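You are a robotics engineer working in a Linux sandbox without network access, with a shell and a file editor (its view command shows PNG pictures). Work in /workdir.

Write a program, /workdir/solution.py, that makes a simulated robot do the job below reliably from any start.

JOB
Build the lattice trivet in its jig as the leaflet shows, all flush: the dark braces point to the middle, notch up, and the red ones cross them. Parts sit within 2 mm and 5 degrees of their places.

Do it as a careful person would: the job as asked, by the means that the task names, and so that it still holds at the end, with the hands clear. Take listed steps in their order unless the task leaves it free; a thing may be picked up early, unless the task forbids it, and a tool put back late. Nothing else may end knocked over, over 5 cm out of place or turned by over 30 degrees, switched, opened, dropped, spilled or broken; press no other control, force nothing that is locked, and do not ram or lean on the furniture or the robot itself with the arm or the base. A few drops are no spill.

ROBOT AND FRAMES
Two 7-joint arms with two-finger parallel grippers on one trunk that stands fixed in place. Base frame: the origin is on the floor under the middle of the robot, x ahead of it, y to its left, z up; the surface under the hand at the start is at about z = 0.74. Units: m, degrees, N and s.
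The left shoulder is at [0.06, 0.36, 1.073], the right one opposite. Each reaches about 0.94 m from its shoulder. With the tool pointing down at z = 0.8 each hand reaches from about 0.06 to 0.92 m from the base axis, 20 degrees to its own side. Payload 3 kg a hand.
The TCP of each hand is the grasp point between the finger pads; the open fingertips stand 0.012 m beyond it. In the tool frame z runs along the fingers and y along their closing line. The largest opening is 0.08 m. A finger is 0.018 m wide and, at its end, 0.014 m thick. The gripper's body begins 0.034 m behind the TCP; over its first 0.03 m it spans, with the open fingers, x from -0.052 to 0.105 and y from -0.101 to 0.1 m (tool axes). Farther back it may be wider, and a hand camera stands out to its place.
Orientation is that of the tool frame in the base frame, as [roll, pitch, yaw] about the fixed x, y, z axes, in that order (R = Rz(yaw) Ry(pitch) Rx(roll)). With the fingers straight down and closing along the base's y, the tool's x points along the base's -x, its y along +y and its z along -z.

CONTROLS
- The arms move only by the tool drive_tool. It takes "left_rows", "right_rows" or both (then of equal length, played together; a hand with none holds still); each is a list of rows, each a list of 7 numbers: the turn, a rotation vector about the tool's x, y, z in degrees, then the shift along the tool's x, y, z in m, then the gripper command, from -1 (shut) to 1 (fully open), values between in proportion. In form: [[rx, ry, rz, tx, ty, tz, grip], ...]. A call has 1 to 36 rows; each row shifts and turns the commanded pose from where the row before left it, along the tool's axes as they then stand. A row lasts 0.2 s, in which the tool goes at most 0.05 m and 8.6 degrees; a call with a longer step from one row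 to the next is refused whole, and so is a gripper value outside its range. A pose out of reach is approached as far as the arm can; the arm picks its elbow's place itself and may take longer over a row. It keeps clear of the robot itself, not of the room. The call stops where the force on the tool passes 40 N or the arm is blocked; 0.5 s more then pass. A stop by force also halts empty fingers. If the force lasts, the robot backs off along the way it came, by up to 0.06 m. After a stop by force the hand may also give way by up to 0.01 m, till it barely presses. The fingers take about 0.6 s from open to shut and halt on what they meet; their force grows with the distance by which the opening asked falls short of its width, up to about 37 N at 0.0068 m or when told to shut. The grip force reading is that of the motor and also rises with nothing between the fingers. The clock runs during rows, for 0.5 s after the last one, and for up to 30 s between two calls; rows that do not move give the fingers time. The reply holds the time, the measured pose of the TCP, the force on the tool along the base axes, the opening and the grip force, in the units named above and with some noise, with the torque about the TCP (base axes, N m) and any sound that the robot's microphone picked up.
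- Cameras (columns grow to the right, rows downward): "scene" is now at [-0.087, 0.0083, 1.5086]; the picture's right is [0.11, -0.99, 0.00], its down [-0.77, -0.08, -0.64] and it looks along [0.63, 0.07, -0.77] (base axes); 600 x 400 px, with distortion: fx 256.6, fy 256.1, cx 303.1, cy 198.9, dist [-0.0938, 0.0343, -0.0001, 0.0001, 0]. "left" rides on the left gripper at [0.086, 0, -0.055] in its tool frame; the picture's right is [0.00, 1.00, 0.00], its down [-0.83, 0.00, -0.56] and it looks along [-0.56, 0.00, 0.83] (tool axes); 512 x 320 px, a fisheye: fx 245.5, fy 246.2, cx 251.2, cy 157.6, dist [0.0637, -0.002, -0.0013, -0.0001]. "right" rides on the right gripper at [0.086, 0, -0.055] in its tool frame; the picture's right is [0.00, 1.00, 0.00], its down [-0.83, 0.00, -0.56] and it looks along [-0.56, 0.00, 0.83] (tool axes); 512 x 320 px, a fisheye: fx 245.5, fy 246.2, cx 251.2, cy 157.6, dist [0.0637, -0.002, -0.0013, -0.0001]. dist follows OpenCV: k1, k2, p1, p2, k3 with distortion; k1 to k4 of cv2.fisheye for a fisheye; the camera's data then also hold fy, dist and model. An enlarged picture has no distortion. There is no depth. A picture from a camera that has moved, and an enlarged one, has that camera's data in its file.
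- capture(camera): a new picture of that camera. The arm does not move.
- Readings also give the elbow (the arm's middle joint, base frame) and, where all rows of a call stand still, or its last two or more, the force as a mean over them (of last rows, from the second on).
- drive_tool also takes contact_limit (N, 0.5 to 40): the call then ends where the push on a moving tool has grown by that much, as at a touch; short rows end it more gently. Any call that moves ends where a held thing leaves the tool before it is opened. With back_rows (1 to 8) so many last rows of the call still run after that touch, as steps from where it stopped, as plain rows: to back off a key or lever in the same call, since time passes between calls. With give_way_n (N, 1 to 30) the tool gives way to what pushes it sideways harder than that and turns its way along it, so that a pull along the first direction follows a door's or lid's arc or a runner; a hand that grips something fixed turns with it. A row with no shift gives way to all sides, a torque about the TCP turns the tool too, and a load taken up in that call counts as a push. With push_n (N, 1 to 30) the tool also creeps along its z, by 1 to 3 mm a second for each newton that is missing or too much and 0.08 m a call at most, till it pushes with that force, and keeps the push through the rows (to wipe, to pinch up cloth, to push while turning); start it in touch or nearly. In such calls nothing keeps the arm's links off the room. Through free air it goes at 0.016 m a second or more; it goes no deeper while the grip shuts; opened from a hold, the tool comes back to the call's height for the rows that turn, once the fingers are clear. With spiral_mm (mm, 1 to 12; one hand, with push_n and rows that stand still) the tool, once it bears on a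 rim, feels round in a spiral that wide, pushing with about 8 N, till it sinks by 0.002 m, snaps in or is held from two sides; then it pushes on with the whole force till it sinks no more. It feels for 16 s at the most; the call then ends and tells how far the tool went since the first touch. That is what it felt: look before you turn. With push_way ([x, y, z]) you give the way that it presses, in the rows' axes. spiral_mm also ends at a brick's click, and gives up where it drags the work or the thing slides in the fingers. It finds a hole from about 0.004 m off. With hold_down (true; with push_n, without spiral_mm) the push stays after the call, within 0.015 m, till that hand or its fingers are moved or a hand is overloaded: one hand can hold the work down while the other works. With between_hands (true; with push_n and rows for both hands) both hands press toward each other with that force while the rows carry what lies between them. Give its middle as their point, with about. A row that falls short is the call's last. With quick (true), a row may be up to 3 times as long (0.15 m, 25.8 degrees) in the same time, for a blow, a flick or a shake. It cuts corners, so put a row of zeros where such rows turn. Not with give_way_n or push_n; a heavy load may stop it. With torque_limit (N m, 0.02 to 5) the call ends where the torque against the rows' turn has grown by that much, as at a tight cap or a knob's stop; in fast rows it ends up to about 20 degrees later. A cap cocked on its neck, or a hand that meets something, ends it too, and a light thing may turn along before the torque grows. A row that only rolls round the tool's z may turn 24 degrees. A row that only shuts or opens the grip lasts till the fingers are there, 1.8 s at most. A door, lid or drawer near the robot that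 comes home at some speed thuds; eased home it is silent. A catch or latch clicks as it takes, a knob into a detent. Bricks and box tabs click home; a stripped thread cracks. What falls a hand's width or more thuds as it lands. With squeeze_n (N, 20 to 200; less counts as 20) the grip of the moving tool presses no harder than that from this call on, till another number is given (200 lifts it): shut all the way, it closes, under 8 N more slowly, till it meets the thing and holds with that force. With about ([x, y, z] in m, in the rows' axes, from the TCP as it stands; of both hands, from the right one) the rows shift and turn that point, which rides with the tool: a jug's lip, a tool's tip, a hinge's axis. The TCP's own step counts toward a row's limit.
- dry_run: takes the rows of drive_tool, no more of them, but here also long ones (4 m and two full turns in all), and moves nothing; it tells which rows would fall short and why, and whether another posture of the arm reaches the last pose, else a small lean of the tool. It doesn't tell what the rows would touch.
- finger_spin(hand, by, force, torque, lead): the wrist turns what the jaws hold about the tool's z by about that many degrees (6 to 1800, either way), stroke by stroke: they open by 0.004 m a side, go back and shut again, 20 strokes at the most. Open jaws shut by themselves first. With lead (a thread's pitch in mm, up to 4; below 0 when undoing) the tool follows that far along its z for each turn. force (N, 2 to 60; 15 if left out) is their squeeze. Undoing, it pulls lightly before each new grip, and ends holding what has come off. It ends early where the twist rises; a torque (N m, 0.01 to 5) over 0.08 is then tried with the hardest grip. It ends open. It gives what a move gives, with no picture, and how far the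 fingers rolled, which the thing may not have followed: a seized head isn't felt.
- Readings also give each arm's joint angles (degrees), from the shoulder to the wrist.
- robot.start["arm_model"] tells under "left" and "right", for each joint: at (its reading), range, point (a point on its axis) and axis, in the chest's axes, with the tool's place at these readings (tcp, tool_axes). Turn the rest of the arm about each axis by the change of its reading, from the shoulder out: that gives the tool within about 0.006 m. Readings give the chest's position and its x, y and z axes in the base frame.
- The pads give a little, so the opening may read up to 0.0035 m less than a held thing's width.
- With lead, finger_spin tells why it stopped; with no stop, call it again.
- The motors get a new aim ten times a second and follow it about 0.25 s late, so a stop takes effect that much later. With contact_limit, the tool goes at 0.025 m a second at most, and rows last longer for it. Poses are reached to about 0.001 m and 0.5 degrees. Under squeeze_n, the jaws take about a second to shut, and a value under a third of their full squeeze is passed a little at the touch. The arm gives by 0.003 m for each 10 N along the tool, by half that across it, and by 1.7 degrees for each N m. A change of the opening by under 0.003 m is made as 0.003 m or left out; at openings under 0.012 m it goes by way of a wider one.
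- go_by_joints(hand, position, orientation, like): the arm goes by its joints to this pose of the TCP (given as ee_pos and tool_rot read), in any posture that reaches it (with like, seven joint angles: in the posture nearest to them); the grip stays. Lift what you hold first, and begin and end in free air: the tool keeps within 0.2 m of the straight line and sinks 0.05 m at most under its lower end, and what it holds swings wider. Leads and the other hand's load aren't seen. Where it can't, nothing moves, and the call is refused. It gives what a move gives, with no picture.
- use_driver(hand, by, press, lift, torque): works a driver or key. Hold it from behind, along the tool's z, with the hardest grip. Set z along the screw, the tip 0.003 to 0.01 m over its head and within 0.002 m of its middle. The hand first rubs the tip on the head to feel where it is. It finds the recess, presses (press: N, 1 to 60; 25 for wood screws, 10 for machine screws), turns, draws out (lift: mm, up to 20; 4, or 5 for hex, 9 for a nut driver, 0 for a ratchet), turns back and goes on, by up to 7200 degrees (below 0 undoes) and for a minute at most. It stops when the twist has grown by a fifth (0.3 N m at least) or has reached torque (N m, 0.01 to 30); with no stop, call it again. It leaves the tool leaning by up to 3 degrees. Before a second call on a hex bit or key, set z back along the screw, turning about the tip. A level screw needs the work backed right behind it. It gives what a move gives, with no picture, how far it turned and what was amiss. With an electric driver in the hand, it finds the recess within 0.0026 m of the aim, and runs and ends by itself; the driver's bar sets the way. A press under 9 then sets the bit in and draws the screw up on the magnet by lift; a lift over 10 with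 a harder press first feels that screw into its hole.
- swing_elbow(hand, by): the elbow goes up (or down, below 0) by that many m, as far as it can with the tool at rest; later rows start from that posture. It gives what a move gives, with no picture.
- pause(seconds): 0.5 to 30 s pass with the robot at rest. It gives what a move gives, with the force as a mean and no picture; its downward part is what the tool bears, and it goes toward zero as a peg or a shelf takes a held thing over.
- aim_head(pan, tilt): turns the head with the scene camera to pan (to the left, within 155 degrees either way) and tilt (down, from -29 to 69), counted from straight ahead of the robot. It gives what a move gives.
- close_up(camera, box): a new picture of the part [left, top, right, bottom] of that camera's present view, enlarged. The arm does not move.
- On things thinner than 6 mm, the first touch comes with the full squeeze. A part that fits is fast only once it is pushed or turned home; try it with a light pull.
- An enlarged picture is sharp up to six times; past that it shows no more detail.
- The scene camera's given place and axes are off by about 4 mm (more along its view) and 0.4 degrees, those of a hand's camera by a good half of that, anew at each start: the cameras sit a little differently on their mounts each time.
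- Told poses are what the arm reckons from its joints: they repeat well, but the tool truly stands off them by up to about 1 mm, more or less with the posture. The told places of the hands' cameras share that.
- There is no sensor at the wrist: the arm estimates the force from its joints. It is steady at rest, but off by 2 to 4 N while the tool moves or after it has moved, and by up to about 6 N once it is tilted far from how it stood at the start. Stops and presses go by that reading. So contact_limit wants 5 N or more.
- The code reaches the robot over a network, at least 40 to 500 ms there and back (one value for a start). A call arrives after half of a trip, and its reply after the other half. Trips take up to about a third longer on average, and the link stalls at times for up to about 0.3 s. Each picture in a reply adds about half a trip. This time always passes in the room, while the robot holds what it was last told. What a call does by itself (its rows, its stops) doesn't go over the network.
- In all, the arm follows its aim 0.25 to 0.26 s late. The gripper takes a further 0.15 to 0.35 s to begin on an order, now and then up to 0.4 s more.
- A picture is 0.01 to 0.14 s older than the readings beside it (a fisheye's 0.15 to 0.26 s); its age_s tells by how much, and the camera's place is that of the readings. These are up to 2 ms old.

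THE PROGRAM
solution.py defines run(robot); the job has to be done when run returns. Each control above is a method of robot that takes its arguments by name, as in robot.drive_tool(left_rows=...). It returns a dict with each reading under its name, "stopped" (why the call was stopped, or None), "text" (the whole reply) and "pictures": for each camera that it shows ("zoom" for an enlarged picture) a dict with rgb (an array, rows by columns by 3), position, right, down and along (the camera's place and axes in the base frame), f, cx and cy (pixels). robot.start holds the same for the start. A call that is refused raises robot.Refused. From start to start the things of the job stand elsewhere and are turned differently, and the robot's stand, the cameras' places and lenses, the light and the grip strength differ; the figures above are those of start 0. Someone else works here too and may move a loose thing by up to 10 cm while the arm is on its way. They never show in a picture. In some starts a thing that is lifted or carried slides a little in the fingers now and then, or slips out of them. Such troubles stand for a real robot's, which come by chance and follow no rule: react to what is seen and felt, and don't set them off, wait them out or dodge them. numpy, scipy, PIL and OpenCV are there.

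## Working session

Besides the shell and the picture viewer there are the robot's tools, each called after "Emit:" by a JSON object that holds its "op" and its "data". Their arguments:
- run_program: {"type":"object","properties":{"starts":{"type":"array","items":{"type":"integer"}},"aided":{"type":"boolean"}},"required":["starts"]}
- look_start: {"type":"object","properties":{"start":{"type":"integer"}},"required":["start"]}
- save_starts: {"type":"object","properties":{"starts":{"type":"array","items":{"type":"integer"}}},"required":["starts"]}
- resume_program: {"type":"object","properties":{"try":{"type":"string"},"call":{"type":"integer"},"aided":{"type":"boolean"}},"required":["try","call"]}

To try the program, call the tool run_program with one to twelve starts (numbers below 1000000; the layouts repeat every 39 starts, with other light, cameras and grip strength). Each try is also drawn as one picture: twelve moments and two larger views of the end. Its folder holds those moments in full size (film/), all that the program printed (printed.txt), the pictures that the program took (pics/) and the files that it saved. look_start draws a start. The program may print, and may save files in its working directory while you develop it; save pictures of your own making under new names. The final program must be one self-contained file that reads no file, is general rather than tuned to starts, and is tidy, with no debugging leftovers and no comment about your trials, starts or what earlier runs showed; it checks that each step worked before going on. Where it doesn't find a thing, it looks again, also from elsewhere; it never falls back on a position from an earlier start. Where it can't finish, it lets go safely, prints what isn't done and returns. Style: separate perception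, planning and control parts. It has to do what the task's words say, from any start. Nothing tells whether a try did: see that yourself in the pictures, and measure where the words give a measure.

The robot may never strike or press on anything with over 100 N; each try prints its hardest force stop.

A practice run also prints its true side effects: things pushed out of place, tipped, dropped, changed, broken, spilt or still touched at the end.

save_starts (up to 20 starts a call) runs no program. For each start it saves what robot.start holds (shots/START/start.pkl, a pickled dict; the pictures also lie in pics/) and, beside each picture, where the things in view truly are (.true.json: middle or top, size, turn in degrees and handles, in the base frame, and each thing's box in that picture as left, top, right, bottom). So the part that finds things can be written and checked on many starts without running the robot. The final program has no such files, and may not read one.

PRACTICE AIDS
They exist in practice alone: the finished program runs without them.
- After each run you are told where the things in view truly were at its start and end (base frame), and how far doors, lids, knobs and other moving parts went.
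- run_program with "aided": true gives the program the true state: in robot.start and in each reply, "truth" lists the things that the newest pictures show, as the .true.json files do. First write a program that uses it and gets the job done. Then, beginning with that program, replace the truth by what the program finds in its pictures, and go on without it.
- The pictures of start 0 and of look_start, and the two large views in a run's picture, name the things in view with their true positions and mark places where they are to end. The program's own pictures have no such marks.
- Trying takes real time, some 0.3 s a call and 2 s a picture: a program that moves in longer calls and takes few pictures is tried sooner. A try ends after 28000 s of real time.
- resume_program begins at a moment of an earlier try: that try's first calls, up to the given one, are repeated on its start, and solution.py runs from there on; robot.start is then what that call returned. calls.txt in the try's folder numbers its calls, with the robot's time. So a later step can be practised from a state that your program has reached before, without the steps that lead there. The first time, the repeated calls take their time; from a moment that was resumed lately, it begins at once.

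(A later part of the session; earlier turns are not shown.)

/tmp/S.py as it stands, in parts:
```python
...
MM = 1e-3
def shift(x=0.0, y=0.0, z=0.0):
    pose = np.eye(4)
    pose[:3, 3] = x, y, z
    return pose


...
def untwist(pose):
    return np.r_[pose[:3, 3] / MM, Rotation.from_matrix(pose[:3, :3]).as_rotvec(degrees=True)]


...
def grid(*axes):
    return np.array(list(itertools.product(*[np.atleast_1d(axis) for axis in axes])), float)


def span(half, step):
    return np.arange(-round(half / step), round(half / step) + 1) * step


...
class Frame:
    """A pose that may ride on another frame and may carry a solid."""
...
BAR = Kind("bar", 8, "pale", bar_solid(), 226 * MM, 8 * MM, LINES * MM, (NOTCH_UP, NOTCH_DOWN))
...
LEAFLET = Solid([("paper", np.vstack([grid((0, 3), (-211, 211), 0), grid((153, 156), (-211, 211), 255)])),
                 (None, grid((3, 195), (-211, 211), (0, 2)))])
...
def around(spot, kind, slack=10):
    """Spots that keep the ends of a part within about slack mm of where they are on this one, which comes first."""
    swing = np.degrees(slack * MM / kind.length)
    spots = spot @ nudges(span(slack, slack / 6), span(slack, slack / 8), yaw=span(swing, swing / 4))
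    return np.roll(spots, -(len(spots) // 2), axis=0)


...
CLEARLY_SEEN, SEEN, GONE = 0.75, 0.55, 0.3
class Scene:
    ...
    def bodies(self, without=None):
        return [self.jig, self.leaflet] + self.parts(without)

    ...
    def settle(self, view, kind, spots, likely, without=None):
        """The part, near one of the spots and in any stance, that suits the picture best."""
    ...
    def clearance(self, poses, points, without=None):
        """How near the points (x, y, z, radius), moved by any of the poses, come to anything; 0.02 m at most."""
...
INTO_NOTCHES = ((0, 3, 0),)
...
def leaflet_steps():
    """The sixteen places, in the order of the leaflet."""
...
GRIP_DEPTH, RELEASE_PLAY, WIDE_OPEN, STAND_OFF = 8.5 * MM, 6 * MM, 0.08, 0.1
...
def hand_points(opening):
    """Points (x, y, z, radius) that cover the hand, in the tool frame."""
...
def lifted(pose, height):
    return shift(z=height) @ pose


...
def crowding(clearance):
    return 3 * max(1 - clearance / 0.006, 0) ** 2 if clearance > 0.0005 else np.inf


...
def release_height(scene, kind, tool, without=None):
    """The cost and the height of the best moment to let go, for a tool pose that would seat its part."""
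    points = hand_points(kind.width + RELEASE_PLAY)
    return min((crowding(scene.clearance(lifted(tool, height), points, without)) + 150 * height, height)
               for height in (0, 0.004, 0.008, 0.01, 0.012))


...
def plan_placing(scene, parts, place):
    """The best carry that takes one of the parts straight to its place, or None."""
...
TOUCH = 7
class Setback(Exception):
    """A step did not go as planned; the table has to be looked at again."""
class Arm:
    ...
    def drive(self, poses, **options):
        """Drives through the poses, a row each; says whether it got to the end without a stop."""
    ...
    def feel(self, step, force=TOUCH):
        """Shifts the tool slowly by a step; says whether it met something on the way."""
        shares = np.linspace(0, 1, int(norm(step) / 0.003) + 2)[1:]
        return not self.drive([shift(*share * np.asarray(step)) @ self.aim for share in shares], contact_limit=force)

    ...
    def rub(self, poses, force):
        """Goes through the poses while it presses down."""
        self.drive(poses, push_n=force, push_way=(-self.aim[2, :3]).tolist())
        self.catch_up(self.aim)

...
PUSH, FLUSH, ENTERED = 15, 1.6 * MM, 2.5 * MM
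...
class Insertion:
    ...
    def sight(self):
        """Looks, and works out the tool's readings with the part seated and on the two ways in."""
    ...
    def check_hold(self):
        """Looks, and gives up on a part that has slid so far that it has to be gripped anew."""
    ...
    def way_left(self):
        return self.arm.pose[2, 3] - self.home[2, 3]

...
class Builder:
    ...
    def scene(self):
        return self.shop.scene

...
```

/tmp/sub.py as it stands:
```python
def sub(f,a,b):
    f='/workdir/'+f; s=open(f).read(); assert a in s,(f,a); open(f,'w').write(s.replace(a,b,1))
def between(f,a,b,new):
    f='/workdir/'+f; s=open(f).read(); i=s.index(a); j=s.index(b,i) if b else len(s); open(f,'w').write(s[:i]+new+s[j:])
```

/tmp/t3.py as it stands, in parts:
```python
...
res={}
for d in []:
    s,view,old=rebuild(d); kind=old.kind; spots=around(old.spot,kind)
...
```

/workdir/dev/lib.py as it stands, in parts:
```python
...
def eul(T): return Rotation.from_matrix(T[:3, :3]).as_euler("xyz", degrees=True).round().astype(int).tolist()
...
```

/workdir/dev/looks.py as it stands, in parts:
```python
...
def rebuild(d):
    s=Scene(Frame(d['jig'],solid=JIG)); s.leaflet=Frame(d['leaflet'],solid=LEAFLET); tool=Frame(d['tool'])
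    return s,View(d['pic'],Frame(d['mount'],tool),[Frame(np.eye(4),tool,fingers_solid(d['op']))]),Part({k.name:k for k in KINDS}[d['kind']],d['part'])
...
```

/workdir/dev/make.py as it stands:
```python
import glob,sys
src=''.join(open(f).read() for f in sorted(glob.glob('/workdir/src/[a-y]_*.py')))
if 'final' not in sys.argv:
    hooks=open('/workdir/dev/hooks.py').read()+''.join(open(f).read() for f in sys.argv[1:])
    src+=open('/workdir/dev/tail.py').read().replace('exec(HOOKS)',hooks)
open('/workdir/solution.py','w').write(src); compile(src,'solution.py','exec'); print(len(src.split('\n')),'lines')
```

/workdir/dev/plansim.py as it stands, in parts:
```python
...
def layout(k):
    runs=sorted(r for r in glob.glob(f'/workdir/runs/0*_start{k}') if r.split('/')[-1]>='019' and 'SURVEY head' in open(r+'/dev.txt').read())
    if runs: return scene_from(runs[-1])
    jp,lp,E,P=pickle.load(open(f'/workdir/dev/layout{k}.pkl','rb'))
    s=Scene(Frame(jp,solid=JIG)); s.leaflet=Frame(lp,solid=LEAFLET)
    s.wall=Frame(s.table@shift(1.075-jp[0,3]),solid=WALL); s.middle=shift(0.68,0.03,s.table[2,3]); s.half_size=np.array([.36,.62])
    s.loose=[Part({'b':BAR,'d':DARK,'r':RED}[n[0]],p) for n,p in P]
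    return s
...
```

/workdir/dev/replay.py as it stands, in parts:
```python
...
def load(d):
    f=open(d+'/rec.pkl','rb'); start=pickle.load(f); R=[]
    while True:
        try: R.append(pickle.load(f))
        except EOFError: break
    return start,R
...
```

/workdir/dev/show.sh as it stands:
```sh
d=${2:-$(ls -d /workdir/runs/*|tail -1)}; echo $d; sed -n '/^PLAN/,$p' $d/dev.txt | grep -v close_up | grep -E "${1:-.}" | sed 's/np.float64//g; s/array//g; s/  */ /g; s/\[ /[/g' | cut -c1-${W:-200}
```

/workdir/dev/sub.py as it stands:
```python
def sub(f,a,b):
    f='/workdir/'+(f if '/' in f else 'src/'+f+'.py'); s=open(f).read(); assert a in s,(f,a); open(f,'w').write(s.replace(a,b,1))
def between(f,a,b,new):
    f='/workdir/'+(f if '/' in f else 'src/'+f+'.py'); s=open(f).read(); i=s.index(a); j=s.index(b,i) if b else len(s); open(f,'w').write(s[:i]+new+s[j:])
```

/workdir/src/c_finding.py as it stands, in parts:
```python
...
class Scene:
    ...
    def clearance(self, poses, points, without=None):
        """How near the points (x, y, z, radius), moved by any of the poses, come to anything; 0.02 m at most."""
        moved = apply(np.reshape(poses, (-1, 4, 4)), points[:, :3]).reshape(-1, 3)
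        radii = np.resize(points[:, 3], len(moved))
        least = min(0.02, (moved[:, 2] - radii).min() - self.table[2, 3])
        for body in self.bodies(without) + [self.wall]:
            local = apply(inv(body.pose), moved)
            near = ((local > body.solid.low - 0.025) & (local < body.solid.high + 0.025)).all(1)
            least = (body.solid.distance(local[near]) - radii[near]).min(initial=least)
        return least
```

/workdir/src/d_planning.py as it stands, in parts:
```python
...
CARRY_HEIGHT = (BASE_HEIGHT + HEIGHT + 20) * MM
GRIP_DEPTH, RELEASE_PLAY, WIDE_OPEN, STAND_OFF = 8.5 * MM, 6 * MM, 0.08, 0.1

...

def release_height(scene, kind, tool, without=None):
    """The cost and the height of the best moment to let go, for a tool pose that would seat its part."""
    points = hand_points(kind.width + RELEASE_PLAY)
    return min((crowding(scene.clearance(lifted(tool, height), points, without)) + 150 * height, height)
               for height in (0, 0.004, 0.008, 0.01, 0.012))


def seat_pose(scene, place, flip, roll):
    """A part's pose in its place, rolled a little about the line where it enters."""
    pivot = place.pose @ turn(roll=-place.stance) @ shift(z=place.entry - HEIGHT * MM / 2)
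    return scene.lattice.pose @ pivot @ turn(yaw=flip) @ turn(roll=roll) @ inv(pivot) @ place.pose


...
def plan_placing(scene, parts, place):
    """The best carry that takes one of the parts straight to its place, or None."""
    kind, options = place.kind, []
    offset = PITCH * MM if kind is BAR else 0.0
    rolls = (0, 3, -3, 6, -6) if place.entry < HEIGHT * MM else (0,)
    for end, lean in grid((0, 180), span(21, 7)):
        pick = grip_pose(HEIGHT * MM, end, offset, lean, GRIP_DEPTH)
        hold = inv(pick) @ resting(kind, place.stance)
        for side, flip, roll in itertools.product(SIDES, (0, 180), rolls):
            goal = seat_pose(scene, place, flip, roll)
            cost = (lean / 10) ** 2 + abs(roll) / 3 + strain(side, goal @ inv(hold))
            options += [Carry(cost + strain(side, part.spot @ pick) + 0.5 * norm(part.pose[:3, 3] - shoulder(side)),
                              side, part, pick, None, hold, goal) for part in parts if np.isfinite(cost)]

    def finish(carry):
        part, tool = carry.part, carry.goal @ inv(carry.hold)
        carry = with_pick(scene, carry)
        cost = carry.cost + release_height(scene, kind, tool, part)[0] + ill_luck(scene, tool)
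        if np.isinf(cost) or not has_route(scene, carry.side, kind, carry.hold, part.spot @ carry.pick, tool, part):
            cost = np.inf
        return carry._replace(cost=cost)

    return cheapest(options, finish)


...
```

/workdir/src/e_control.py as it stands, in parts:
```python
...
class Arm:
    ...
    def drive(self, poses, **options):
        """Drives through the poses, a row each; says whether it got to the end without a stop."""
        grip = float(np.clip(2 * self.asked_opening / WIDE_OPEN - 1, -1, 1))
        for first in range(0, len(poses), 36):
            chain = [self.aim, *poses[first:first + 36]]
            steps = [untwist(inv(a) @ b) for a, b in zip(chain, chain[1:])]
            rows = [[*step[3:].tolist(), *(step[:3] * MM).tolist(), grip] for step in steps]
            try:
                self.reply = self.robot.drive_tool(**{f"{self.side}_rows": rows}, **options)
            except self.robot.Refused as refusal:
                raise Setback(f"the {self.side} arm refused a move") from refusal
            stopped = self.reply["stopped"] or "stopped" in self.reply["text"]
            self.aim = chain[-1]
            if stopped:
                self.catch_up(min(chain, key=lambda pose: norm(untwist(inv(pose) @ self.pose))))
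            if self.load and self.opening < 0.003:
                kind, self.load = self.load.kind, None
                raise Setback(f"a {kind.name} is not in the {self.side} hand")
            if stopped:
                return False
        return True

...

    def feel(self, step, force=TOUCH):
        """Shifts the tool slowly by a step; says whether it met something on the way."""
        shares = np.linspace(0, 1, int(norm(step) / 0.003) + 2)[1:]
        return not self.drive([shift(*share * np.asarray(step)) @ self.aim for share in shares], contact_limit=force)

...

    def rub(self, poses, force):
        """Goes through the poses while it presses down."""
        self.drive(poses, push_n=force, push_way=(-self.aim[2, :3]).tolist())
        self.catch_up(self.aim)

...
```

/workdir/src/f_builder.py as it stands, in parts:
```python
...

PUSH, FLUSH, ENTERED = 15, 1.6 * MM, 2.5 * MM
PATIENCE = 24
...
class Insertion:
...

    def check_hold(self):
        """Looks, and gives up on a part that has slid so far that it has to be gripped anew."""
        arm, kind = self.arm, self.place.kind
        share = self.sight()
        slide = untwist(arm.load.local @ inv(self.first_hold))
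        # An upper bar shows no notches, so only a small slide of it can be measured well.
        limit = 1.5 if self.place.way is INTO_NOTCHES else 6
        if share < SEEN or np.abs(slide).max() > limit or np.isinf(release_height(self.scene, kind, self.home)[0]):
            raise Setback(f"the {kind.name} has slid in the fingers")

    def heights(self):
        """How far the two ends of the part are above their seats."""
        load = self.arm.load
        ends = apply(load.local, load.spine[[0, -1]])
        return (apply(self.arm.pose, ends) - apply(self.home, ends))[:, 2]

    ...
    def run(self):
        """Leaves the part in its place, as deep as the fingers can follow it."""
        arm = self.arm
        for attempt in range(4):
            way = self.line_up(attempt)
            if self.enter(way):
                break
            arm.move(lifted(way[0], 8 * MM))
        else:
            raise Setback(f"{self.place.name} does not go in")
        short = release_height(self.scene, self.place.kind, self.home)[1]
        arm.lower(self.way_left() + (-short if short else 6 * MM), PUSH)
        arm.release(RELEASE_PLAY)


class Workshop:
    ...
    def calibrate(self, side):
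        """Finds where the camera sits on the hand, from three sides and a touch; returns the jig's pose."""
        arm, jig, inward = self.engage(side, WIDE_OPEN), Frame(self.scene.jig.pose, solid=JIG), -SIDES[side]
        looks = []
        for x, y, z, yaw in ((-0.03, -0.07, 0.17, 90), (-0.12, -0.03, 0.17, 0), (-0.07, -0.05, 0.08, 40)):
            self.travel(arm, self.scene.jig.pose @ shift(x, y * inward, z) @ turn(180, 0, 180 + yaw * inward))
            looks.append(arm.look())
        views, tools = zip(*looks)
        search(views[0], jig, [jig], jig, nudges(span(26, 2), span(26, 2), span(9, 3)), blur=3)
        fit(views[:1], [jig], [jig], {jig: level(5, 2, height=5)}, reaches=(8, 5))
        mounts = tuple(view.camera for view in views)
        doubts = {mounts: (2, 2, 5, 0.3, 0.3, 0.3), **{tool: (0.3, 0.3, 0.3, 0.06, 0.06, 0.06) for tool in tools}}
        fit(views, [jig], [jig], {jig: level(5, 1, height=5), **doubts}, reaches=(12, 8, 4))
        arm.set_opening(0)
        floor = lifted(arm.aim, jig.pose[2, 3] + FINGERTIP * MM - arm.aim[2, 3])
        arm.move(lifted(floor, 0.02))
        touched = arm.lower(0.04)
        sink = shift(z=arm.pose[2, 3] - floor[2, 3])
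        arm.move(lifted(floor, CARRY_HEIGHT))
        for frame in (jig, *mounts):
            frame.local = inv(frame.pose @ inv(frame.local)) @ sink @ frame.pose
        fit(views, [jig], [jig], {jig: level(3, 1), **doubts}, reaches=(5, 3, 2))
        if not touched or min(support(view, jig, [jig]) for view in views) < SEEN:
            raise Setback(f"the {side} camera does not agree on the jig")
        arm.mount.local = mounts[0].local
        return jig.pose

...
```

```bash
cd /workdir && for d in runs/020_start* runs/019_start* runs/018_start*; do echo $d $(grep -m1 'SURVEY head' $d/dev.txt | cut -c20-50) $(grep -m1 'PLAN lower bar 1' $d/dev.txt| cut -c17-120); done; cat dev/plansim.py
```

```text
runs/020_start10 [158.83 70.72 3.99] jig 0.9 r 0.3 b0[537,-232]-86 pick [180, 0, -86] put [717.88 35.26] [180, 0, -90] 24
runs/020_start11 [162.67 84.23 0.96] jig 0.9 l 0.32 b0[370,-95]85 pick [-180, 0, 85] put [717.55 134.23] [180, 0, 90] 24
runs/020_start12 [160.87 64.25 -0.3 ] jig 0.9 r 1.5 b0[471,-235]71 pick [180, 7, -109] put [817.53 -65.84] [180, 7, -90] 24
runs/020_start13 [159.44 -44.16 0.57] jig 0.9 r 0.44 b0[375,-65]60 pick [-180, 0, -120] put [718.14 34.97] [-180, 0, -90] 24
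runs/020_start14 [150.57 44.33 -0.7 ] jig 0.9 l 2.26 b0[384,-127]-41 pick [180, 0, -41] put [718.35 35.22] [177, 0, 90] 24
runs/020_start15 [146.48 -65.21 -1.07] jig 0.9 l 2.58 b0[503,-104]87 pick [180, 0, 87] put [817.69 36.46] [174, 0, 90] 24
runs/020_start16 [160.7 -1.77 2.93] jig 0.9 r 0.26 b0[463,-296]-86 pick [-180, 0, -86] put [718.09 -14.69] [180, 0, -90] 24
runs/020_start17 [169.36 -21.48 -0.69] jig 0.9 r 0.27 b0[342,-29]68 pick [180, 0, -112] put [717.94 84.45] [-180, 0, -90] 24
runs/020_start18 [162.15 24.59 2.96] jig 0.9 r 0.27 b0[449,-185]90 pick [-180, 0, -90] put [717.82 85.41] [180, 0, -90] 24
runs/020_start19 [167.66 13.1 -0.94] jig 0.9 l 0.95 b0[494,-28]-74 pick [180, 7, 106] put [817.69 85.14] [180, 7, 90] 24
runs/020_start8 [161.69 10.66 1.04] jig 0.9 l 0.33 b0[346,-70]69 pick [180, 0, 69] put [717.42 135.41] [180, 0, 90] 24
runs/020_start9 [151.67 109.48 -1.36] jig 0.9 l 2.45 b0[376,-250]-43 pick [180, 0, -43] put [717.94 34.76] [177, 0, 90] 24
runs/019_start1 [163.15 -22.2 1.53] jig 0.9 l 0.34 b0[442,-94]-87 pick [-180, 0, 93] put [768.02 34.92] [180, 0, 90] 24
runs/019_start3 [168.87 -77.82 -0.39] jig 0.9 r 0.27 b0[480,-366]60 pick [-180, 0, -120] put [717.23 -15.48] [180, 0, -90] 24
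runs/018_start0 left 0.32 [393.53 -66.12] pick [180, 0, 70] put [718.29 136.39] [180, 0, 90] 24
runs/018_start1 left 0.34 [442.4 -94.14] pick [180, 0, 93] put [768.04 34.85] [180, 0, 90] 24
runs/018_start2 right 0.28 [433.8 -89.16] pick [180, 0, -89] put [717.51 34.68] [-180, 0, -90] 24
runs/018_start3 right 0.27 [ 480.19 -366.75] pick [-180, 0, -120] put [717.36 -15.38] [180, 0, -90] 24
runs/018_start4 left 0.39 [ 460.42 -233.03] pick [-180, 0, 72] put [767.39 34.93] [180, 0, 90] 24
runs/018_start5 left 2.58 [ 449.91 -203.53] pick [180, 7, 87] put [817.57 35.05] [177, 7, 90] 24
runs/018_start6 right 0.27 [ 477.08 -242.35] pick [-180, 0, -102] put [717.76 34.99] [180, 0, -90] 24
runs/018_start7 left 2.26 [ 527.48 -178.27] pick [180, 7, 95] put [817.29 35. ] [177, 7, 90] 24
import sys; sys.path.insert(0,'/workdir/dev')
from lib import *
import os
def layout(k):
    runs=sorted(r for r in glob.glob(f'/workdir/runs/0*_start{k}') if r.split('/')[-1]>='019' and 'SURVEY head' in open(r+'/dev.txt').read())
    if runs: return scene_from(runs[-1])
    jp,lp,E,P=pickle.load(open(f'/workdir/dev/layout{k}.pkl','rb'))
    s=Scene(Frame(jp,solid=JIG)); s.leaflet=Frame(lp,solid=LEAFLET)
    s.wall=Frame(s.table@shift(1.075-jp[0,3]),solid=WALL); s.middle=shift(0.68,0.03,s.table[2,3]); s.half_size=np.array([.36,.62])
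    s.loose=[Part({'b':BAR,'d':DARK,'r':RED}[n[0]],p) for n,p in P]
    return s
def grip(c):
    T=inv(c.part.spot)@c.part.spot@c.pick; h=c.hold
    skew=np.degrees(np.arccos(min(abs(c.pick[0,:3]@h[:3,0]),1)))
    return f"{'END ' if abs(h[1,0])>.7 else ''}skew{skew:.0f} {eul(c.part.spot@c.pick)} z{(c.pick@shift(z=FINGERTIP*MM))[2,3]*1e3:.0f} op{c.opening*1e3:.0f}"
if __name__=='__main__':
  for k in map(int,sys.argv[1:]):
    s=layout(k); out=[]; t=time.time()
    for place in leaflet_steps():
        for _ in range(3):
            ready=[p for p in s.loose if p.kind is place.kind and p.stance==place.stance]
            c=plan_placing(s,ready,place)
            if c: break
            f=plan_fetching(s,ready,lambda part:plan_placing(s,[part],place))
            if not f: out.append('NONE '+' '.join(desc(s,p) for p in ready)); break
            out.append(f'\n     F {desc(s,f.part)} {f.side[0]} {f.cost:.1f} {grip(f)}\n    '); f.part.local=f.goal
        if not c: break
        s.loose.remove(c.part); seat=Part(place.kind,place.pose,s.lattice); s.built[place.name]=seat
        pr=[plan_pressing(s,{c.side:c.goal@inv(c.hold),OTHER[c.side]:shift(.35,-.86*SIDES[c.side],.93)@turn(180)},seat.spot@shift(a*PITCH*MM,0,HEIGHT*MM)) for a in ((1,-1) if place.kind is BAR else (0,))]
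        out.append(f'{c.side[0]}{c.cost:.1f}'+''.join('!' if not p else '*' if p.side!=c.side else '' for p in pr))
    print(k,'%.0fs'%(time.time()-t),' '.join(out),flush=True)
```

```bash
cd /workdir && python3 - <<'EOF'
exec(open('/workdir/dev/sub.py').read())
sub('c_finding','''        for body in self.bodies(without) + [self.wall]:
''','''        # The leaflet's slope is known only roughly, so it gets a wider berth in front.
        for body in self.bodies(without) + [self.wall, Frame(shift(-4 * MM), self.leaflet, LEAFLET)]:
''')
sub('d_planning','grid((0, 180), span(21, 7))','grid((0, 180), span(14, 7))')
EOF
cat > /tmp/t5.py <<'EOF'
import sys; sys.path.insert(0,'/workdir/dev')
from plansim import *
for k in (15,14,9,12):
  for dx in (0,-4,-8,-12):
    s=layout(k); s.leaflet.local=shift(dx*MM)@s.leaflet.local; out=[]
    for place in leaflet_steps()[:1]:
        ready=[p for p in s.loose if p.kind is place.kind and p.stance==place.stance]
        c=plan_placing(s,ready,place)
        out.append(c and (c.side,round(c.cost,1),eul(c.goal@inv(c.hold)),release_height(s,BAR,c.goal@inv(c.hold))[1]))
    print(k,dx,out)
EOF
python3 /tmp/t5.py; python3 dev/plansim.py 8 9 12 14 15 17 19
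```

```text
15 0 [('left', np.float64(3.5), [174, 0, 90], 0.004)]
15 -4 [('left', np.float64(4.5), [174, 0, 90], 0.012)]
15 -8 [('left', np.float64(6.2), [174, 0, 90], 0.012)]
15 -12 [None]
14 0 [('left', np.float64(2.8), [174, 0, 90], 0)]
14 -4 [('left', np.float64(3.8), [174, 0, 90], 0.008)]
14 -8 [('left', np.float64(4.9), [174, 0, 90], 0.012)]
14 -12 [None]
9 0 [('left', np.float64(3.0), [174, 0, 90], 0)]
9 -4 [('left', np.float64(3.9), [174, 0, 90], 0.008)]
9 -8 [('left', np.float64(5.1), [174, 0, 90], 0.012)]
9 -12 [None]
12 0 [('right', np.float64(1.5), [-177, 0, -90], 0)]
12 -4 [('right', np.float64(2.1), [-177, 0, -90], 0)]
12 -8 [('right', np.float64(2.3), [-174, 0, -90], 0)]
12 -12 [('right', np.float64(3.3), [-174, 0, -90], 0.004)]
8 10s r1.2* r0.3* r0.3 r0.4 l0.3 l0.3 l0.9 l1.0 r4.2* r5.0 r5.2 
     F d0[719,-16]-25 r 1.5 skew0 [180, 0, 155] z5 op13
     r0.3 l2.6 l2.6 l2.7 l4.5
9 14s l3.0 r0.3 r0.3 
     F b0[897,-247]-75 r 6.1 skew0 [160, 0, 105] z11 op18
     r0.3 l0.3 l0.3 l0.9 l0.9 r0.4 r0.5 r0.4 r0.4 l2.6 l2.6 l2.6 l2.7
12 4s r1.5 r0.3 r0.3 r0.4 l0.4* l0.4 r1.1 l1.0 r1.6 r0.4 r1.3 r3.0 l4.1 
     F r180[667,339]-20 l 0.3 skew0 [180, 0, 160] z5 op23
     r4.5 l2.7 l2.7
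14 9s l2.8 r0.3 r0.3 r0.3 l0.3 l0.4 l1.0 l1.0 r0.4 r0.4 r0.9 r1.0 l2.6 l2.7 l2.7 l3.7
15 16s l3.5* r0.3* r0.4 r0.4 l0.4 l0.4 l1.0* l1.0 
     F d0[830,-328]88 r 0.6 skew0 [-180, 0, 88] z5 op23
     l3.8 
     F d0[806,-163]-74 r 1.9 skew0 [-170, 0, -74] z8 op17
     r2.4 
     F d0[839,-207]-89 r 4.0 END skew0 [-180, 12, -179] z7 op80
     r0.3 
     F d0[938,-350]-12 r 4.3 skew0 [-169, -24, -16] z12 op17
     r0.3 l2.6 
     F r180[731,468]-23 l 0.6 skew0 [180, 0, 157] z5 op23
     r4.7 l4.4 
     F r180[914,314]-36 l 2.7 skew0 [180, 22, 144] z8 op23
     l2.6
17 13s r0.3* r0.3 r0.3 r0.4 l0.3 l0.3 l1.0 l1.0 l1.0 r0.4 
     F d0[742,-152]-83 r 1.8 skew0 [180, -24, 97] z9 op23
     r0.3 
     F d0[860,-242]-28 r 3.1 skew0 [-170, -12, -30] z10 op23
     r0.3 l2.6 l2.6 l2.7 
     F r180[821,341]5 l 1.5 skew0 [-180, 22, -175] z8 op23
     l2.6
19 10s l1.0 l0.4 r0.4 r0.4 l0.4 l0.4 l1.0 l1.0 
     F d0[800,-138]-90 r 0.5 skew0 [180, 0, -90] z5 op23
     l0.4 
     F d0[808,-392]34 r 0.6 skew0 [180, 0, -146] z5 op23
     l3.8 
     F d0[857,-192]82 r 2.2 skew0 [-170, 12, -96] z10 op17
     r1.2 
     F d0[898,-182]78 r 5.6 END skew0 [180, -36, -12] z10 op80
     r0.3 l2.7 l4.7 l2.7 
     F r180[921,360]-18 l 2.3 skew0 [180, 22, 162] z8 op23
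     l2.6
```

```bash
cd /workdir && for s in 14 9; do W=170 bash dev/show.sh '.' runs/020_start$s | awk '/PLAN lower bar 2/{exit} 1' | tail -32|head -22; done; W=170 bash dev/show.sh '.' runs/020_start15 | awk '/PLAN lower bar 2/{exit} 1' | tail -52|head -44
```

```text
 SIGHT h [-0.06 -0.07 -1.02 -0.02 0.21 0.02] arm [0.91 0.1 0.32 -0.15] part-goal [1.21 -2.05 39.01 0.15 0.13 0. ] sup 0.92 0.86 lat [0. 0. 0.]
 HEIGHTS [39.31 38.81] 38.9
 #45 t=99.0 l n=2 [717.5 96. 811. ] [177.2, 1.6, 89.9] F [-0.5, -2.4, -0.6] w 0.0074 
 #46 t=101.5 l n=10 [717.7 96.1 783. ] [177.1, 1.6, 89.9] F [0.1, -1.4, -1.2] w 0.0074 
 SIGHT h [0.12 -0.08 -1.14 -0.22 0.27 0.03] arm [1.04 -0.02 0.08 -0.25] part-goal [-0.2 -0.67 12.44 -0.15 1.31 0.06] sup 0.78 0.88 lat [0. 0. 0.]
 HEIGHTS [15.02 9.9 ] 11.0
 #48 t=103.3 l n=3 [718. 95.2 783. ] [177.1, 1.6, 90.0] F [-0.5, -1.3, -1.1] w 0.0074 
 #49 t=104.5 l n=3 [717.2 95. 782.8] [177.1, 1.6, 89.9] F [0.0, -1.4, -0.3] w 0.0074 
 #50 t=105.7 l n=3 [717.6 94.8 782.6] [177.1, 1.6, 90.0] F [-0.6, -2.3, -0.3] w 0.0074 
 LINED 0 [-0.31 -0.07 0.79 -0.16 0.3 -0.16]
 #51 t=106.6 l n=2 [718. 95.3 776.7] [176.9, 1.6, 90.0] F [-0.6, -1.5, -0.5] w 0.0074 
 #52 t=108.0 l n=4 [717.5 97. 775.2] [176.7, 0.2, 90.0] F [-2.1, -2.6, 1.5] w 0.0074 
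 #53 t=109.3 l n=3 [717.5 96.9 773.4] [176.6, 0.1, 90.0] F [-1.0, -1.6, 0.7] w 0.0074 stopped in row 3 (left hand): the force on the tool changed by as much as was asked;
 SIGHT h [0.57 -0.08 -1.55 -0.95 0.45 0.01] arm [0.84 0.3 0.09 -0.17] part-goal [1.14 -0.51 1.65 -1.42 -0.21 0.02] sup 0.78 0.88 lat [0. 0. 0.]
 HEIGHTS [1.27 2.08] 1.9
 #55 t=117.4 l n=35 [717.9 97.1 771.4] [177.0, 0.4, 89.9] F [-4.8, -6.0, 12.0] w 0.0074 
 WIGGLED
 SIGHT h [0.16 -0. -2.02 -0.75 0.45 0.02] arm [0.91 0.33 -0.06 -0.16] part-goal [0.95 -0.68 0.54 -0.85 0.06 -0.08] sup 0.79 0.87 lat [0. 0. 0.]
 HEIGHTS [0.68 0.47] 0.5
 #57 t=119.2 l n=3 [717.7 97.2 771.7] [177.0, 0.5, 89.9] F [-0.8, -8.0, 0.5] w 0.0074 
 RELEASE
 #58 t=121.1 l n=1 [717.6 97.1 771.8] [177.0, 0.5, 89.9] F [-1.7, -2.1, 0.4] w 0.0144 
 #43 t=100.9 l n=3 [422.6 -291.9 811.7] [-179.6, 0.1, -43.1] F [2.5, 0.2, 0.1] w 0.0075 
 #44 t=107.1 l n=27 [718.6 97.2 814.1] [176.8, -0.3, 89.9] F [0.0, 1.1, -1.1] w 0.0075 
 #45 t=108.0 l n=1 [717.2 95.8 811.6] [176.8, -0.3, 89.9] F [1.0, 0.2, 1.0] w 0.0075 
 SIGHT h [-0.42 -0.09 -1.31 -0.22 0. 0.15] arm [0.03 0.05 0.27 -0.15] part-goal [-1.29 -1.86 39.24 -0.52 -0.3 -0.02] sup 0.89 0.88 lat [0. 0. 0.]
 HEIGHTS [38.7 39.87] 39.6
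 #47 t=110.0 l n=2 [717.2 95.9 811.5] [177.2, 1.2, 89.9] F [-0.3, 1.7, 1.6] w 0.0075 
 #48 t=112.8 l n=10 [717.3 95.8 783.5] [177.2, 1.2, 89.8] F [1.6, 1.7, 0.9] w 0.0075 
 SIGHT h [-0.03 -0.09 -1.67 -0.43 0.27 0.2 ] arm [0.06 0.45 0.08 -0.21] part-goal [-1.12 -0.83 13.22 -0.27 1.08 -0.03] sup 0.81 0.89 lat [0. 0. 0.]
 HEIGHTS [15.35 11.14] 12.1
 #50 t=115.0 l n=3 [717.1 96.2 783.6] [177.2, 1.9, 89.9] F [2.5, 0.7, 0.7] w 0.0075 
 LINED 0 [0.39 0.09 -0.77 -0.27 -0.18 -0.1 ]
 #51 t=116.2 l n=2 [717.4 96.5 777.1] [177.2, 1.9, 89.9] F [0.9, -0.5, 0.9] w 0.0075 
 #52 t=117.7 l n=4 [717.3 97.8 774.9] [176.9, 0.3, 89.8] F [1.2, -1.2, 0.7] w 0.0075 
 #53 t=119.2 l n=3 [717.1 97.7 772.7] [176.4, 0.2, 89.9] F [-0.8, 0.9, 1.5] w 0.0075 stopped in row 3 (left hand): the force on the tool changed by as much as was asked; 
 SIGHT h [0.06 -0.09 -1.82 -0.56 0.45 0.17] arm [-0.07 0.24 0.18 -0.18] part-goal [0.97 -0.09 1.13 -1.21 -0.18 0.03] sup 0.79 0.92 lat [0. 0. 0.]
 HEIGHTS [0.79 1.48] 1.3
 #55 t=121.4 l n=3 [716.8 97.6 779. ] [177.2, 0.4, 89.8] F [1.2, -0.2, -1.9] w 0.0075 
 RELEASE
 #56 t=123.0 l n=1 [717.8 98.7 779. ] [177.2, 0.4, 89.8] F [1.0, -0.7, -0.6] w 0.0146 
 #57 t=124.2 l n=2 [716.9 99.1 802.9] [177.1, 0.4, 89.8] F [0.8, 1.8, 1.5] w 0.0146 
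 #58 t=128.3 l n=17 [717.7 -26.3 803. ] [180.0, -0.1, 44.9] F [-0.7, 2.0, -0.3] w 0.0 
 #59 t=131.5 l n=11 [718. -26.9 781.4] [180.0, -0.1, 44.9] F [-0.2, 0.5, 1.6] w 0.0 stopped in row 11 (left hand): the force on the tool changed by as much as was asked; 
 #73 t=150.7 l n=13 [816.2 97.8 810.7] [174.5, -0.2, 90.0] F [0.5, 0.2, -0.2] w 0.0072 
 SIGHT h [0.17 -0.64 -0.06 -0.19 0.41 -0.32] arm [1.02 0.59 -0.63 -0.04] part-goal [0.67 -4.02 37.78 0.22 -0.59 0.1 ] sup 0.88 0.86 lat [0. 0. 0.]
 HEIGHTS [36.87 39.11] 38.6
 #75 t=152.3 l n=2 [816.5 96. 811.6] [174.6, 1.7, 89.5] F [-0.5, -0.5, -0.5] w 0.0072 
 #76 t=154.9 l n=10 [816.6 95.9 781.9] [174.6, 1.7, 89.5] F [0.0, -1.2, 0.5] w 0.0072 
 SIGHT h [0.46 -0.63 -0.31 -0.32 0.56 -0.29] arm [1.05 0.36 -0.87 -0.07] part-goal [-1.24 -0.89 11.43 0.16 1.17 -0.2 ] sup 0.74 0.85 lat [0. 0. 0.]
 HEIGHTS [13.69 9.23] 10.2
 #78 t=156.8 l n=3 [816.4 95.5 782.8] [174.5, 2.0, 89.5] F [0.4, 0.5, 0.3] w 0.0072 
 LINED 0 [-0.5 -0.01 0.31 0.07 0.14 0.17]
 #79 t=157.9 l n=2 [816.4 95.7 780.2] [174.5, 1.9, 89.5] F [1.1, -0.9, 0.6] w 0.0072 stopped in row 2 (left hand): the force on the tool changed by as much as was asked; 
 #80 t=158.9 l n=2 [815.8 96.3 792.9] [174.5, 2.0, 89.5] F [0.2, -2.4, -1.3] w 0.0072 
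 SIGHT h [0.23 -0.63 -0.2 -0.25 0.75 -0.25] arm [1.24 0.25 -0.49 -0.06] part-goal [-0.9 -1.11 22.02 0.12 1.23 -0.22] sup 0.85 0.86 lat [0. 0. 0.]
 HEIGHTS [24.36 19.68] 20.7
 #82 t=160.5 l n=2 [815.8 96.5 792.8] [174.5, 2.0, 89.5] F [0.2, -2.3, -1.2] w 0.0072 
 #83 t=161.9 l n=4 [815.9 96.4 783.5] [174.5, 2.0, 89.5] F [-0.3, 0.1, 0.7] w 0.0072 
 SIGHT h [0.57 -0.62 -0.38 -0.2 0.76 -0.25] arm [0.78 0.21 -0.59 -0.05] part-goal [-0.91 -0.16 12.95 0.26 1.23 -0.24] sup 0.79 0.86 lat [0. 0. 0.]
 HEIGHTS [15.24 10.55] 11.6
 #85 t=163.8 l n=3 [816.5 95.6 783.5] [174.7, 2.4, 89.8] F [0.0, 0.2, 0.1] w 0.0072 
 LINED 1 [-0.57 0.01 -0.16 0.45 0. -0.11]
 #86 t=164.8 l n=2 [816.2 96.1 777. ] [174.8, 2.4, 89.7] F [-0.1, -1.0, 0.4] w 0.0072 
 #87 t=166.2 l n=4 [816.5 98.1 776.1] [174.7, 1.5, 90.0] F [-2.2, -0.9, 2.6] w 0.0072 
 #88 t=167.4 l n=3 [816.7 98. 774.2] [174.8, 1.5, 90.0] F [-0.9, -0.2, 1.4] w 0.0072 stopped in row 3 (left hand): the force on the tool changed by as much as was asked; 
 SIGHT h [1.15 -0.56 -0.84 -0.19 0.45 -0.33] arm [1.15 0.6 -0.85 -0.05] part-goal [1.68 -0.96 4.1 0.48 1.03 0.29] sup 0.79 0.87 lat [0. 0. 0.]
 HEIGHTS [6.25 2.12] 3.1
 #90 t=175.6 l n=35 [816.7 98. 772.4] [174.7, 0.7, 89.7] F [-5.8, -3.3, 12.3] w 0.0072 
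 WIGGLED
 SIGHT h [0.82 -0.56 -0.82 -0.19 1.12 -0.33] arm [1.03 0.55 -0.7 -0.08] part-goal [1.49 -0.35 0.7 0.46 -0.33 -0.06] sup 0.77 0.86 lat [0. 0. 0.]
 HEIGHTS [0.08 1.39] 1.1
 #92 t=177.8 l n=3 [817. 97.8 772.5] [174.9, 0.7, 89.9] F [-6.3, 2.3, 5.4] w 0.0072 stopped in row 3 (left hand): the force on the tool changed by as much as was asked; t
 RELEASE
 #93 t=179.2 l n=1 [816.8 97.6 772.5] [174.8, 0.6, 89.9] F [-0.3, 0.3, 0.5] w 0.014 
 #94 t=180.4 l n=3 [817.9 97.5 802.3] [174.8, 0.6, 89.9] F [0.2, -1.8, -0.2] w 0.014 
 #95 t=181.4 l n=2 [818.1 97.6 802.7] [174.8, 0.6, 89.9] F [0.0, -1.1, -1.0] w 0.014 
 #96 t=189.2 l n=36 [359.1 858.8 937.1] [179.4, 0.3, -121.2] F [-0.6, -0.8, 1.0] w 0.014 
 #97 t=190.4 l n=3 [354.2 860.5 937.9] [179.4, 0.2, -120.2] F [0.2, 0.3, 0.3] w 0.014 
 #98 t=191.2 l n=1 [349.5 859.3 930.7] [179.4, 0.3, -120.2] F [0.0, -0.3, 0.4] w 0.014 
 #99 t=199.0 r n=36 [833.6 -84.4 807.5] [-179.8, 15.0, -168.7] F [-0.2, -1.0, 1.2] w 0.0 
 #100 t=201.0 r n=7 [823.1 -23.9 801.1] [-179.9, 15.4, -164.8] F [-0.9, -1.0, 1.1] w 0.0 
 #101 t=201.8 r n=1 [823.1 -23.9 805.9] [-179.9, 15.4, -164.8] F [-0.1, -0.4, 0.8] w 0.0 
 #102 t=204.9 r n=11 [823. -23.8 783.5] [-179.9, 15.5, -164.8] F [0.9, 1.0, 2.5] w 0.0 stopped in row 11 (right hand): the force on the tool changed by as much as was ask
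 PRESSED 0.14 right 10.1
 #103 t=205.9 r n=2 [822.4 -23.9 802.9] [-179.9, 15.6, -164.8] F [-1.0, 1.1, -0.2] w 0.0 
 #104 t=206.9 r n=2 [822.4 -24. 802.7] [-179.9, 15.6, -164.8] F [-1.0, 1.1, 0.0] w 0.0 
 #105 t=214.8 r n=36 [393.7 -848.3 926.9] [-179.5, 0.6, 123.7] F [0.6, 0.2, 0.1] w 0.0 
```

```bash
cd /workdir && python3 - <<'EOF'
exec(open('/workdir/dev/sub.py').read())
sub('c_finding','Frame(shift(-4 * MM), self.leaflet','Frame(shift(-3.5 * MM), self.leaflet')
between('d_planning','def release_height','def seat_pose','''def release_height(scene, place, tool, without=None):
    """The cost and the height of the best moment to let go, for a tool pose that would seat its part."""
    points = hand_points(place.kind.width + RELEASE_PLAY)
    return min((crowding(scene.clearance(lifted(tool, height), points, without)) + 150 * height, height)
               for height in (0, 0.003, 0.008, 0.01, 0.012) if height < place.entry - ENTERED)


''')
sub('d_planning','rolls = (0, 3, -3, 6, -6) if','rolls = span(9, 3) if')
sub('d_planning','release_height(scene, kind, tool, part)','release_height(scene, place, tool, part)')
sub('d_planning','GRIP_DEPTH, RELEASE_PLAY, WIDE_OPEN, STAND_OFF = 8.5 * MM, 6 * MM, 0.08, 0.1','GRIP_DEPTH, RELEASE_PLAY, ENTERED, WIDE_OPEN, STAND_OFF = 8.5 * MM, 6 * MM, 2.5 * MM, 0.08, 0.1')
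sub('f_builder','PUSH, FLUSH, ENTERED = 15, 1.6 * MM, 2.5 * MM','PUSH, FLUSH = 15, 1.6 * MM')
between('f_builder','    def check_hold','    def heights','''    def check_hold(self):
        """Looks, and gives up on a part that has slid so far that it has to be gripped anew."""
        place = self.place
        share = self.sight()
        slide = np.abs(untwist(self.arm.load.local @ inv(self.first_hold))).max()
        # An upper bar shows no notches, so only a small slide of it can be measured well.
        limit = 1.5 if place.way is INTO_NOTCHES else 6
        if share < SEEN or slide > limit or np.isinf(release_height(self.scene, place, self.home)[0]):
            raise Setback(f"the {place.kind.name} has slid in the fingers")

''')
sub('f_builder','''        short = release_height(self.scene, self.place.kind, self.home)[1]
        arm.lower(self.way_left() + (-short if short else 6 * MM), PUSH)
''','''        short = release_height(self.scene, self.place, self.home)[1]
        depth = self.way_left() + (-short if short else 6 * MM)
        if depth > MM:
            arm.lower(depth, PUSH)
''')
sub('e_control','''            if self.load and self.opening < 0.003:''','''            if self.load and (self.opening < 0.003 or "left the tool" in self.reply["text"]):''')
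between('e_control','    def feel(','    def rub(','''    def feel(self, step, force=TOUCH, stride=3 * MM):
        """Shifts the tool slowly by a step; says whether it met something on the way."""
        shares = np.linspace(0, 1, int(norm(step) / stride) + 2)[1:]
        return not self.drive([shift(*share * np.asarray(step)) @ self.aim for share in shares], contact_limit=force)

    def lower(self, depth, force=TOUCH, stride=3 * MM):
        return self.feel((0, 0, -depth), force, stride)

''')
EOF
cat > /tmp/t5.py <<'EOF'
import sys; sys.path.insert(0,'/workdir/dev')
from plansim import *
for k in (15,14,9,12):
  for dx in (0,-4,-8,-12):
    s=layout(k); s.leaflet.local=shift(dx*MM)@s.leaflet.local; out=[]
    for place in leaflet_steps()[:1]:
        ready=[p for p in s.loose if p.kind is place.kind and p.stance==place.stance]
        c=plan_placing(s,ready,place)
        out.append(c and (c.side,round(c.cost,1),eul(c.goal@inv(c.hold)),release_height(s,place,c.goal@inv(c.hold))[1]))
    print(k,dx,out)
EOF
python3 /tmp/t5.py; for s in 10 13 15 17 8 9; do grep -B1 -A1 -m2 -E 'n=1[0-9] .* w 0.0 stopped' runs/020_start$s/dev.txt | cut -c1-220; done
```

```text
15 0 [('left', np.float64(3.4), [174, 0, 90], 0.003)]
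15 -4 [('left', np.float64(3.6), [171, 0, 90], 0)]
15 -8 [('left', np.float64(4.9), [171, 0, 90], 0.003)]
15 -12 [None]
14 0 [('left', np.float64(2.6), [174, 0, 90], 0)]
14 -4 [('right', np.float64(3.4), [-171, 0, -90], 0)]
14 -8 [('left', np.float64(4.1), [171, 0, 90], 0.003)]
14 -12 [('left', np.float64(6.2), [171, 0, 90], 0.003)]
9 0 [('left', np.float64(2.8), [174, 0, 90], 0)]
9 -4 [('left', np.float64(3.4), [171, 0, 90], 0)]
9 -8 [('left', np.float64(4.3), [171, 0, 90], 0.003)]
9 -12 [None]
12 0 [('right', np.float64(1.5), [-177, 0, -90], 0)]
12 -4 [('right', np.float64(1.9), [-177, 0, -90], 0)]
12 -8 [('right', np.float64(2.3), [-174, 0, -90], 0)]
12 -12 [('right', np.float64(3.2), [-174, 0, -90], 0.003)]
      #34 t=66.9 l n=3 [557.2  83.9 784.4] [180.0, -0.1, 139.4] F [0.4, 0.7, 1.8] w 0.0 
      #35 t=69.4 l n=14 [557.   83.2 764.3] [180.0, -0.1, 139.4] F [1.2, -0.1, 2.7] w 0.0 stopped in row 9 (left hand): the force on the tool changed by as much as was asked; the c
      #36 t=70.8 l n=3 [556.9  85.1 812.7] [180.0, -0.1, 139.4] F [0.0, 0.4, 0.4] w 0.0 
--
      #64 t=132.4 r n=9 [720.7 104.4 803.8] [-179.8, 8.0, -120.0] F [-0.3, 0.2, -0.1] w 0.0 
      #65 t=135.6 r n=11 [721.4 102.8 782.1] [-179.8, 7.9, -120.0] F [-1.1, 0.6, 1.5] w 0.0 stopped in row 11 (right hand): the force on the tool changed by as much as was asked; the
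  PRESSED -0.33 right 2.3
      #20 t=31.6 r n=3 [553.6  -9.9 787.1] [179.8, -0.1, -139.9] F [-0.1, -0.4, 0.0] w 0.0 
      #21 t=34.4 r n=14 [554.   -9.7 764.8] [179.8, -0.1, -139.9] F [-1.2, 0.8, 2.1] w 0.0 stopped in row 10 (right hand): the force on the tool changed by as much as was asked; the
      #22 t=35.7 r n=3 [553.5 -10.1 815.4] [179.8, 0.0, -139.9] F [-1.7, 0.0, -1.3] w 0.0 
--
      #60 t=135.0 r n=13 [721.8 103.5 804.7] [-180.0, 8.1, -120.1] F [-2.0, -0.4, -0.2] w 0.0 
      #61 t=138.2 r n=11 [721.4 103.4 783. ] [-180.0, 8.0, -120.1] F [0.4, 0.0, 0.8] w 0.0 stopped in row 11 (right hand): the force on the tool changed by as much as was asked; the
  PRESSED 0.17 right 2.3
      #21 t=31.9 r n=3 [656.1 -18.9 782.1] [179.9, -0.1, -140.0] F [-1.3, -0.4, 1.6] w 0.0 
      #22 t=34.3 r n=14 [656.3 -18.3 764.6] [179.9, -0.1, -140.1] F [-0.7, 1.3, 1.0] w 0.0 stopped in row 9 (right hand): the force on the tool changed by as much as was asked; the 
      #23 t=35.5 r n=3 [656.6 -18.8 810.6] [179.9, -0.1, -140.1] F [-0.7, -0.1, 0.3] w 0.0 
--
      #44 t=87.7 l n=3 [505.6 -42.2 813.2] [-179.8, -0.4, 87.8] F [-0.1, -0.2, -0.4] w 0.0072 
      #45 t=89.1 l n=14 [567.8 -29.6 813. ] [179.1, -0.4, 88.0] F [0.7, -0.3, -0.3] w 0.0 stopped in row 4 (left hand): the held thing left the tool; the commanded pose is now the 
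SETBACK a bar is not in the left hand
      #21 t=30.2 r n=3 [556.   33.6 788.6] [-179.9, 0.1, -140.4] F [0.6, 0.7, 2.7] w 0.0 
      #22 t=33.0 r n=14 [557.   32.9 765.4] [180.0, 0.0, -140.4] F [1.2, -0.7, 0.0] w 0.0 stopped in row 11 (right hand): the force on the tool changed by as much as was asked; the
      #23 t=34.2 r n=3 [555.5  33.  817.7] [-179.9, 0.1, -140.4] F [0.2, -0.6, 0.4] w 0.0 
--
      #102 t=201.3 r n=6 [655.6 145.9 803.1] [-180.0, -0.1, -90.2] F [0.1, 1.0, -1.1] w 0.0 
      #103 t=204.2 r n=11 [656.4 145.7 782.3] [-180.0, 0.0, -90.3] F [2.1, 0.5, 1.4] w 0.0 stopped in row 11 (right hand): the force on the tool changed by as much as was asked; the
  PRESSED 0.45 right 0.8
      #21 t=30.9 r n=3 [550.2  86.3 785.9] [180.0, 0.0, -139.5] F [0.1, 1.8, -0.9] w 0.0 
      #22 t=33.5 r n=14 [551.   86.3 764.1] [180.0, 0.0, -139.5] F [-0.5, 3.0, -1.1] w 0.0 stopped in row 10 (right hand): the force on the tool changed by as much as was asked; the
      #23 t=34.7 r n=3 [549.6  86.6 815.8] [180.0, 0.0, -139.6] F [0.6, 2.1, -1.5] w 0.0 
--
      #35 t=63.2 l n=3 [549.9 186.5 778. ] [179.9, 0.0, 140.6] F [-1.1, -0.2, 1.5] w 0.0 
      #36 t=65.3 l n=14 [549.8 186.5 764.2] [179.9, 0.0, 140.6] F [-0.8, -1.0, 1.6] w 0.0 stopped in row 7 (left hand): the force on the tool changed by as much as was asked; the c
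      #37 t=66.5 l n=3 [549.4 186.8 808. ] [179.8, 0.0, 140.6] F [-0.6, 0.1, -0.1] w 0.0 
      #20 t=34.1 r n=3 [558.5 -22.3 782.6] [-180.0, 0.1, -140.1] F [0.5, 0.1, 0.6] w 0.0 
      #21 t=36.7 r n=14 [558.6 -22.8 764.4] [-180.0, 0.1, -140.1] F [0.3, 0.5, 2.0] w 0.0 stopped in row 9 (right hand): the force on the tool changed by as much as was asked; the 
      #22 t=38.0 r n=3 [557.4 -22.2 812.1] [-180.0, 0.1, -140.1] F [0.7, -1.2, -0.1] w 0.0 
--
      #33 t=67.3 l n=3 [558.7  78.7 780.2] [179.7, 0.0, 140.0] F [-0.2, 0.6, 0.7] w 0.0 
      #34 t=69.7 l n=14 [558.8  79.4 764.7] [179.7, 0.0, 140.0] F [2.2, 0.4, 3.6] w 0.0 stopped in row 8 (left hand): the force on the tool changed by as much as was asked; the c
      #35 t=71.0 l n=3 [557.7  77.4 810.2] [179.7, 0.0, 140.0] F [1.0, -0.8, -0.3] w 0.0 
```

```bash
cd /workdir && python3 - <<'EOF'
exec(open('/workdir/dev/sub.py').read())
sub('f_builder','touched = arm.lower(0.04)','touched = arm.lower(0.04, stride=1.5 * MM)')
EOF
sed -i 's/^for d in \[\]:/for d in D:/' /tmp/t3.py; cat > /tmp/t6.py <<'EOF'
import sys; sys.path.insert(0,'/workdir/dev')
from looks import *
from collections import Counter
D=pickle.load(open('/workdir/data/looks020.pkl','rb'))+pickle.load(open('/workdir/data/looks019.pkl','rb'))
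C=Counter()
for d in D:
    s,view,old=rebuild(d); seen=s.settle(view,old.kind,around(old.spot,old.kind),[old.stance]); C[old.kind.name,seen.stance]+=1
    if str(seen.stance)!=d['said'][0] and seen.stance%180==0: print(d['tag'],d['said'],seen.stance,round(seen.support,2))
print(C)
EOF
python3 /tmp/t6.py; python3 dev/make.py; df -h /workdir | tail -1; du -sh runs
```

```text
0/13#374 ['180', '0.94'] 0 0.89
0/13#399 ['180', '0.98'] 0 0.94
0/16#348 ['180', '0.96'] 0 0.91
0/16#387 ['180', '0.98'] 0 0.94
0/19#354 ['180', '0.94'] 0 0.88
0/19#425 ['0', '0.01'] 180 0.0
0/19#516 ['180', '0.96'] 0 0.89
0/19#522 ['180', '0.96'] 0 0.94
Counter({('dark brace', 0): 81, ('red brace', 180): 67, ('bar', 0): 60, ('bar', 180): 59, ('dark brace', 90): 8, ('dark brace', 270): 8, ('red brace', 90): 3, ('dark brace', 180): 1})
1908 lines
/dev/vda        252G  6.1G   76G   8% /
3.7G	runs
```

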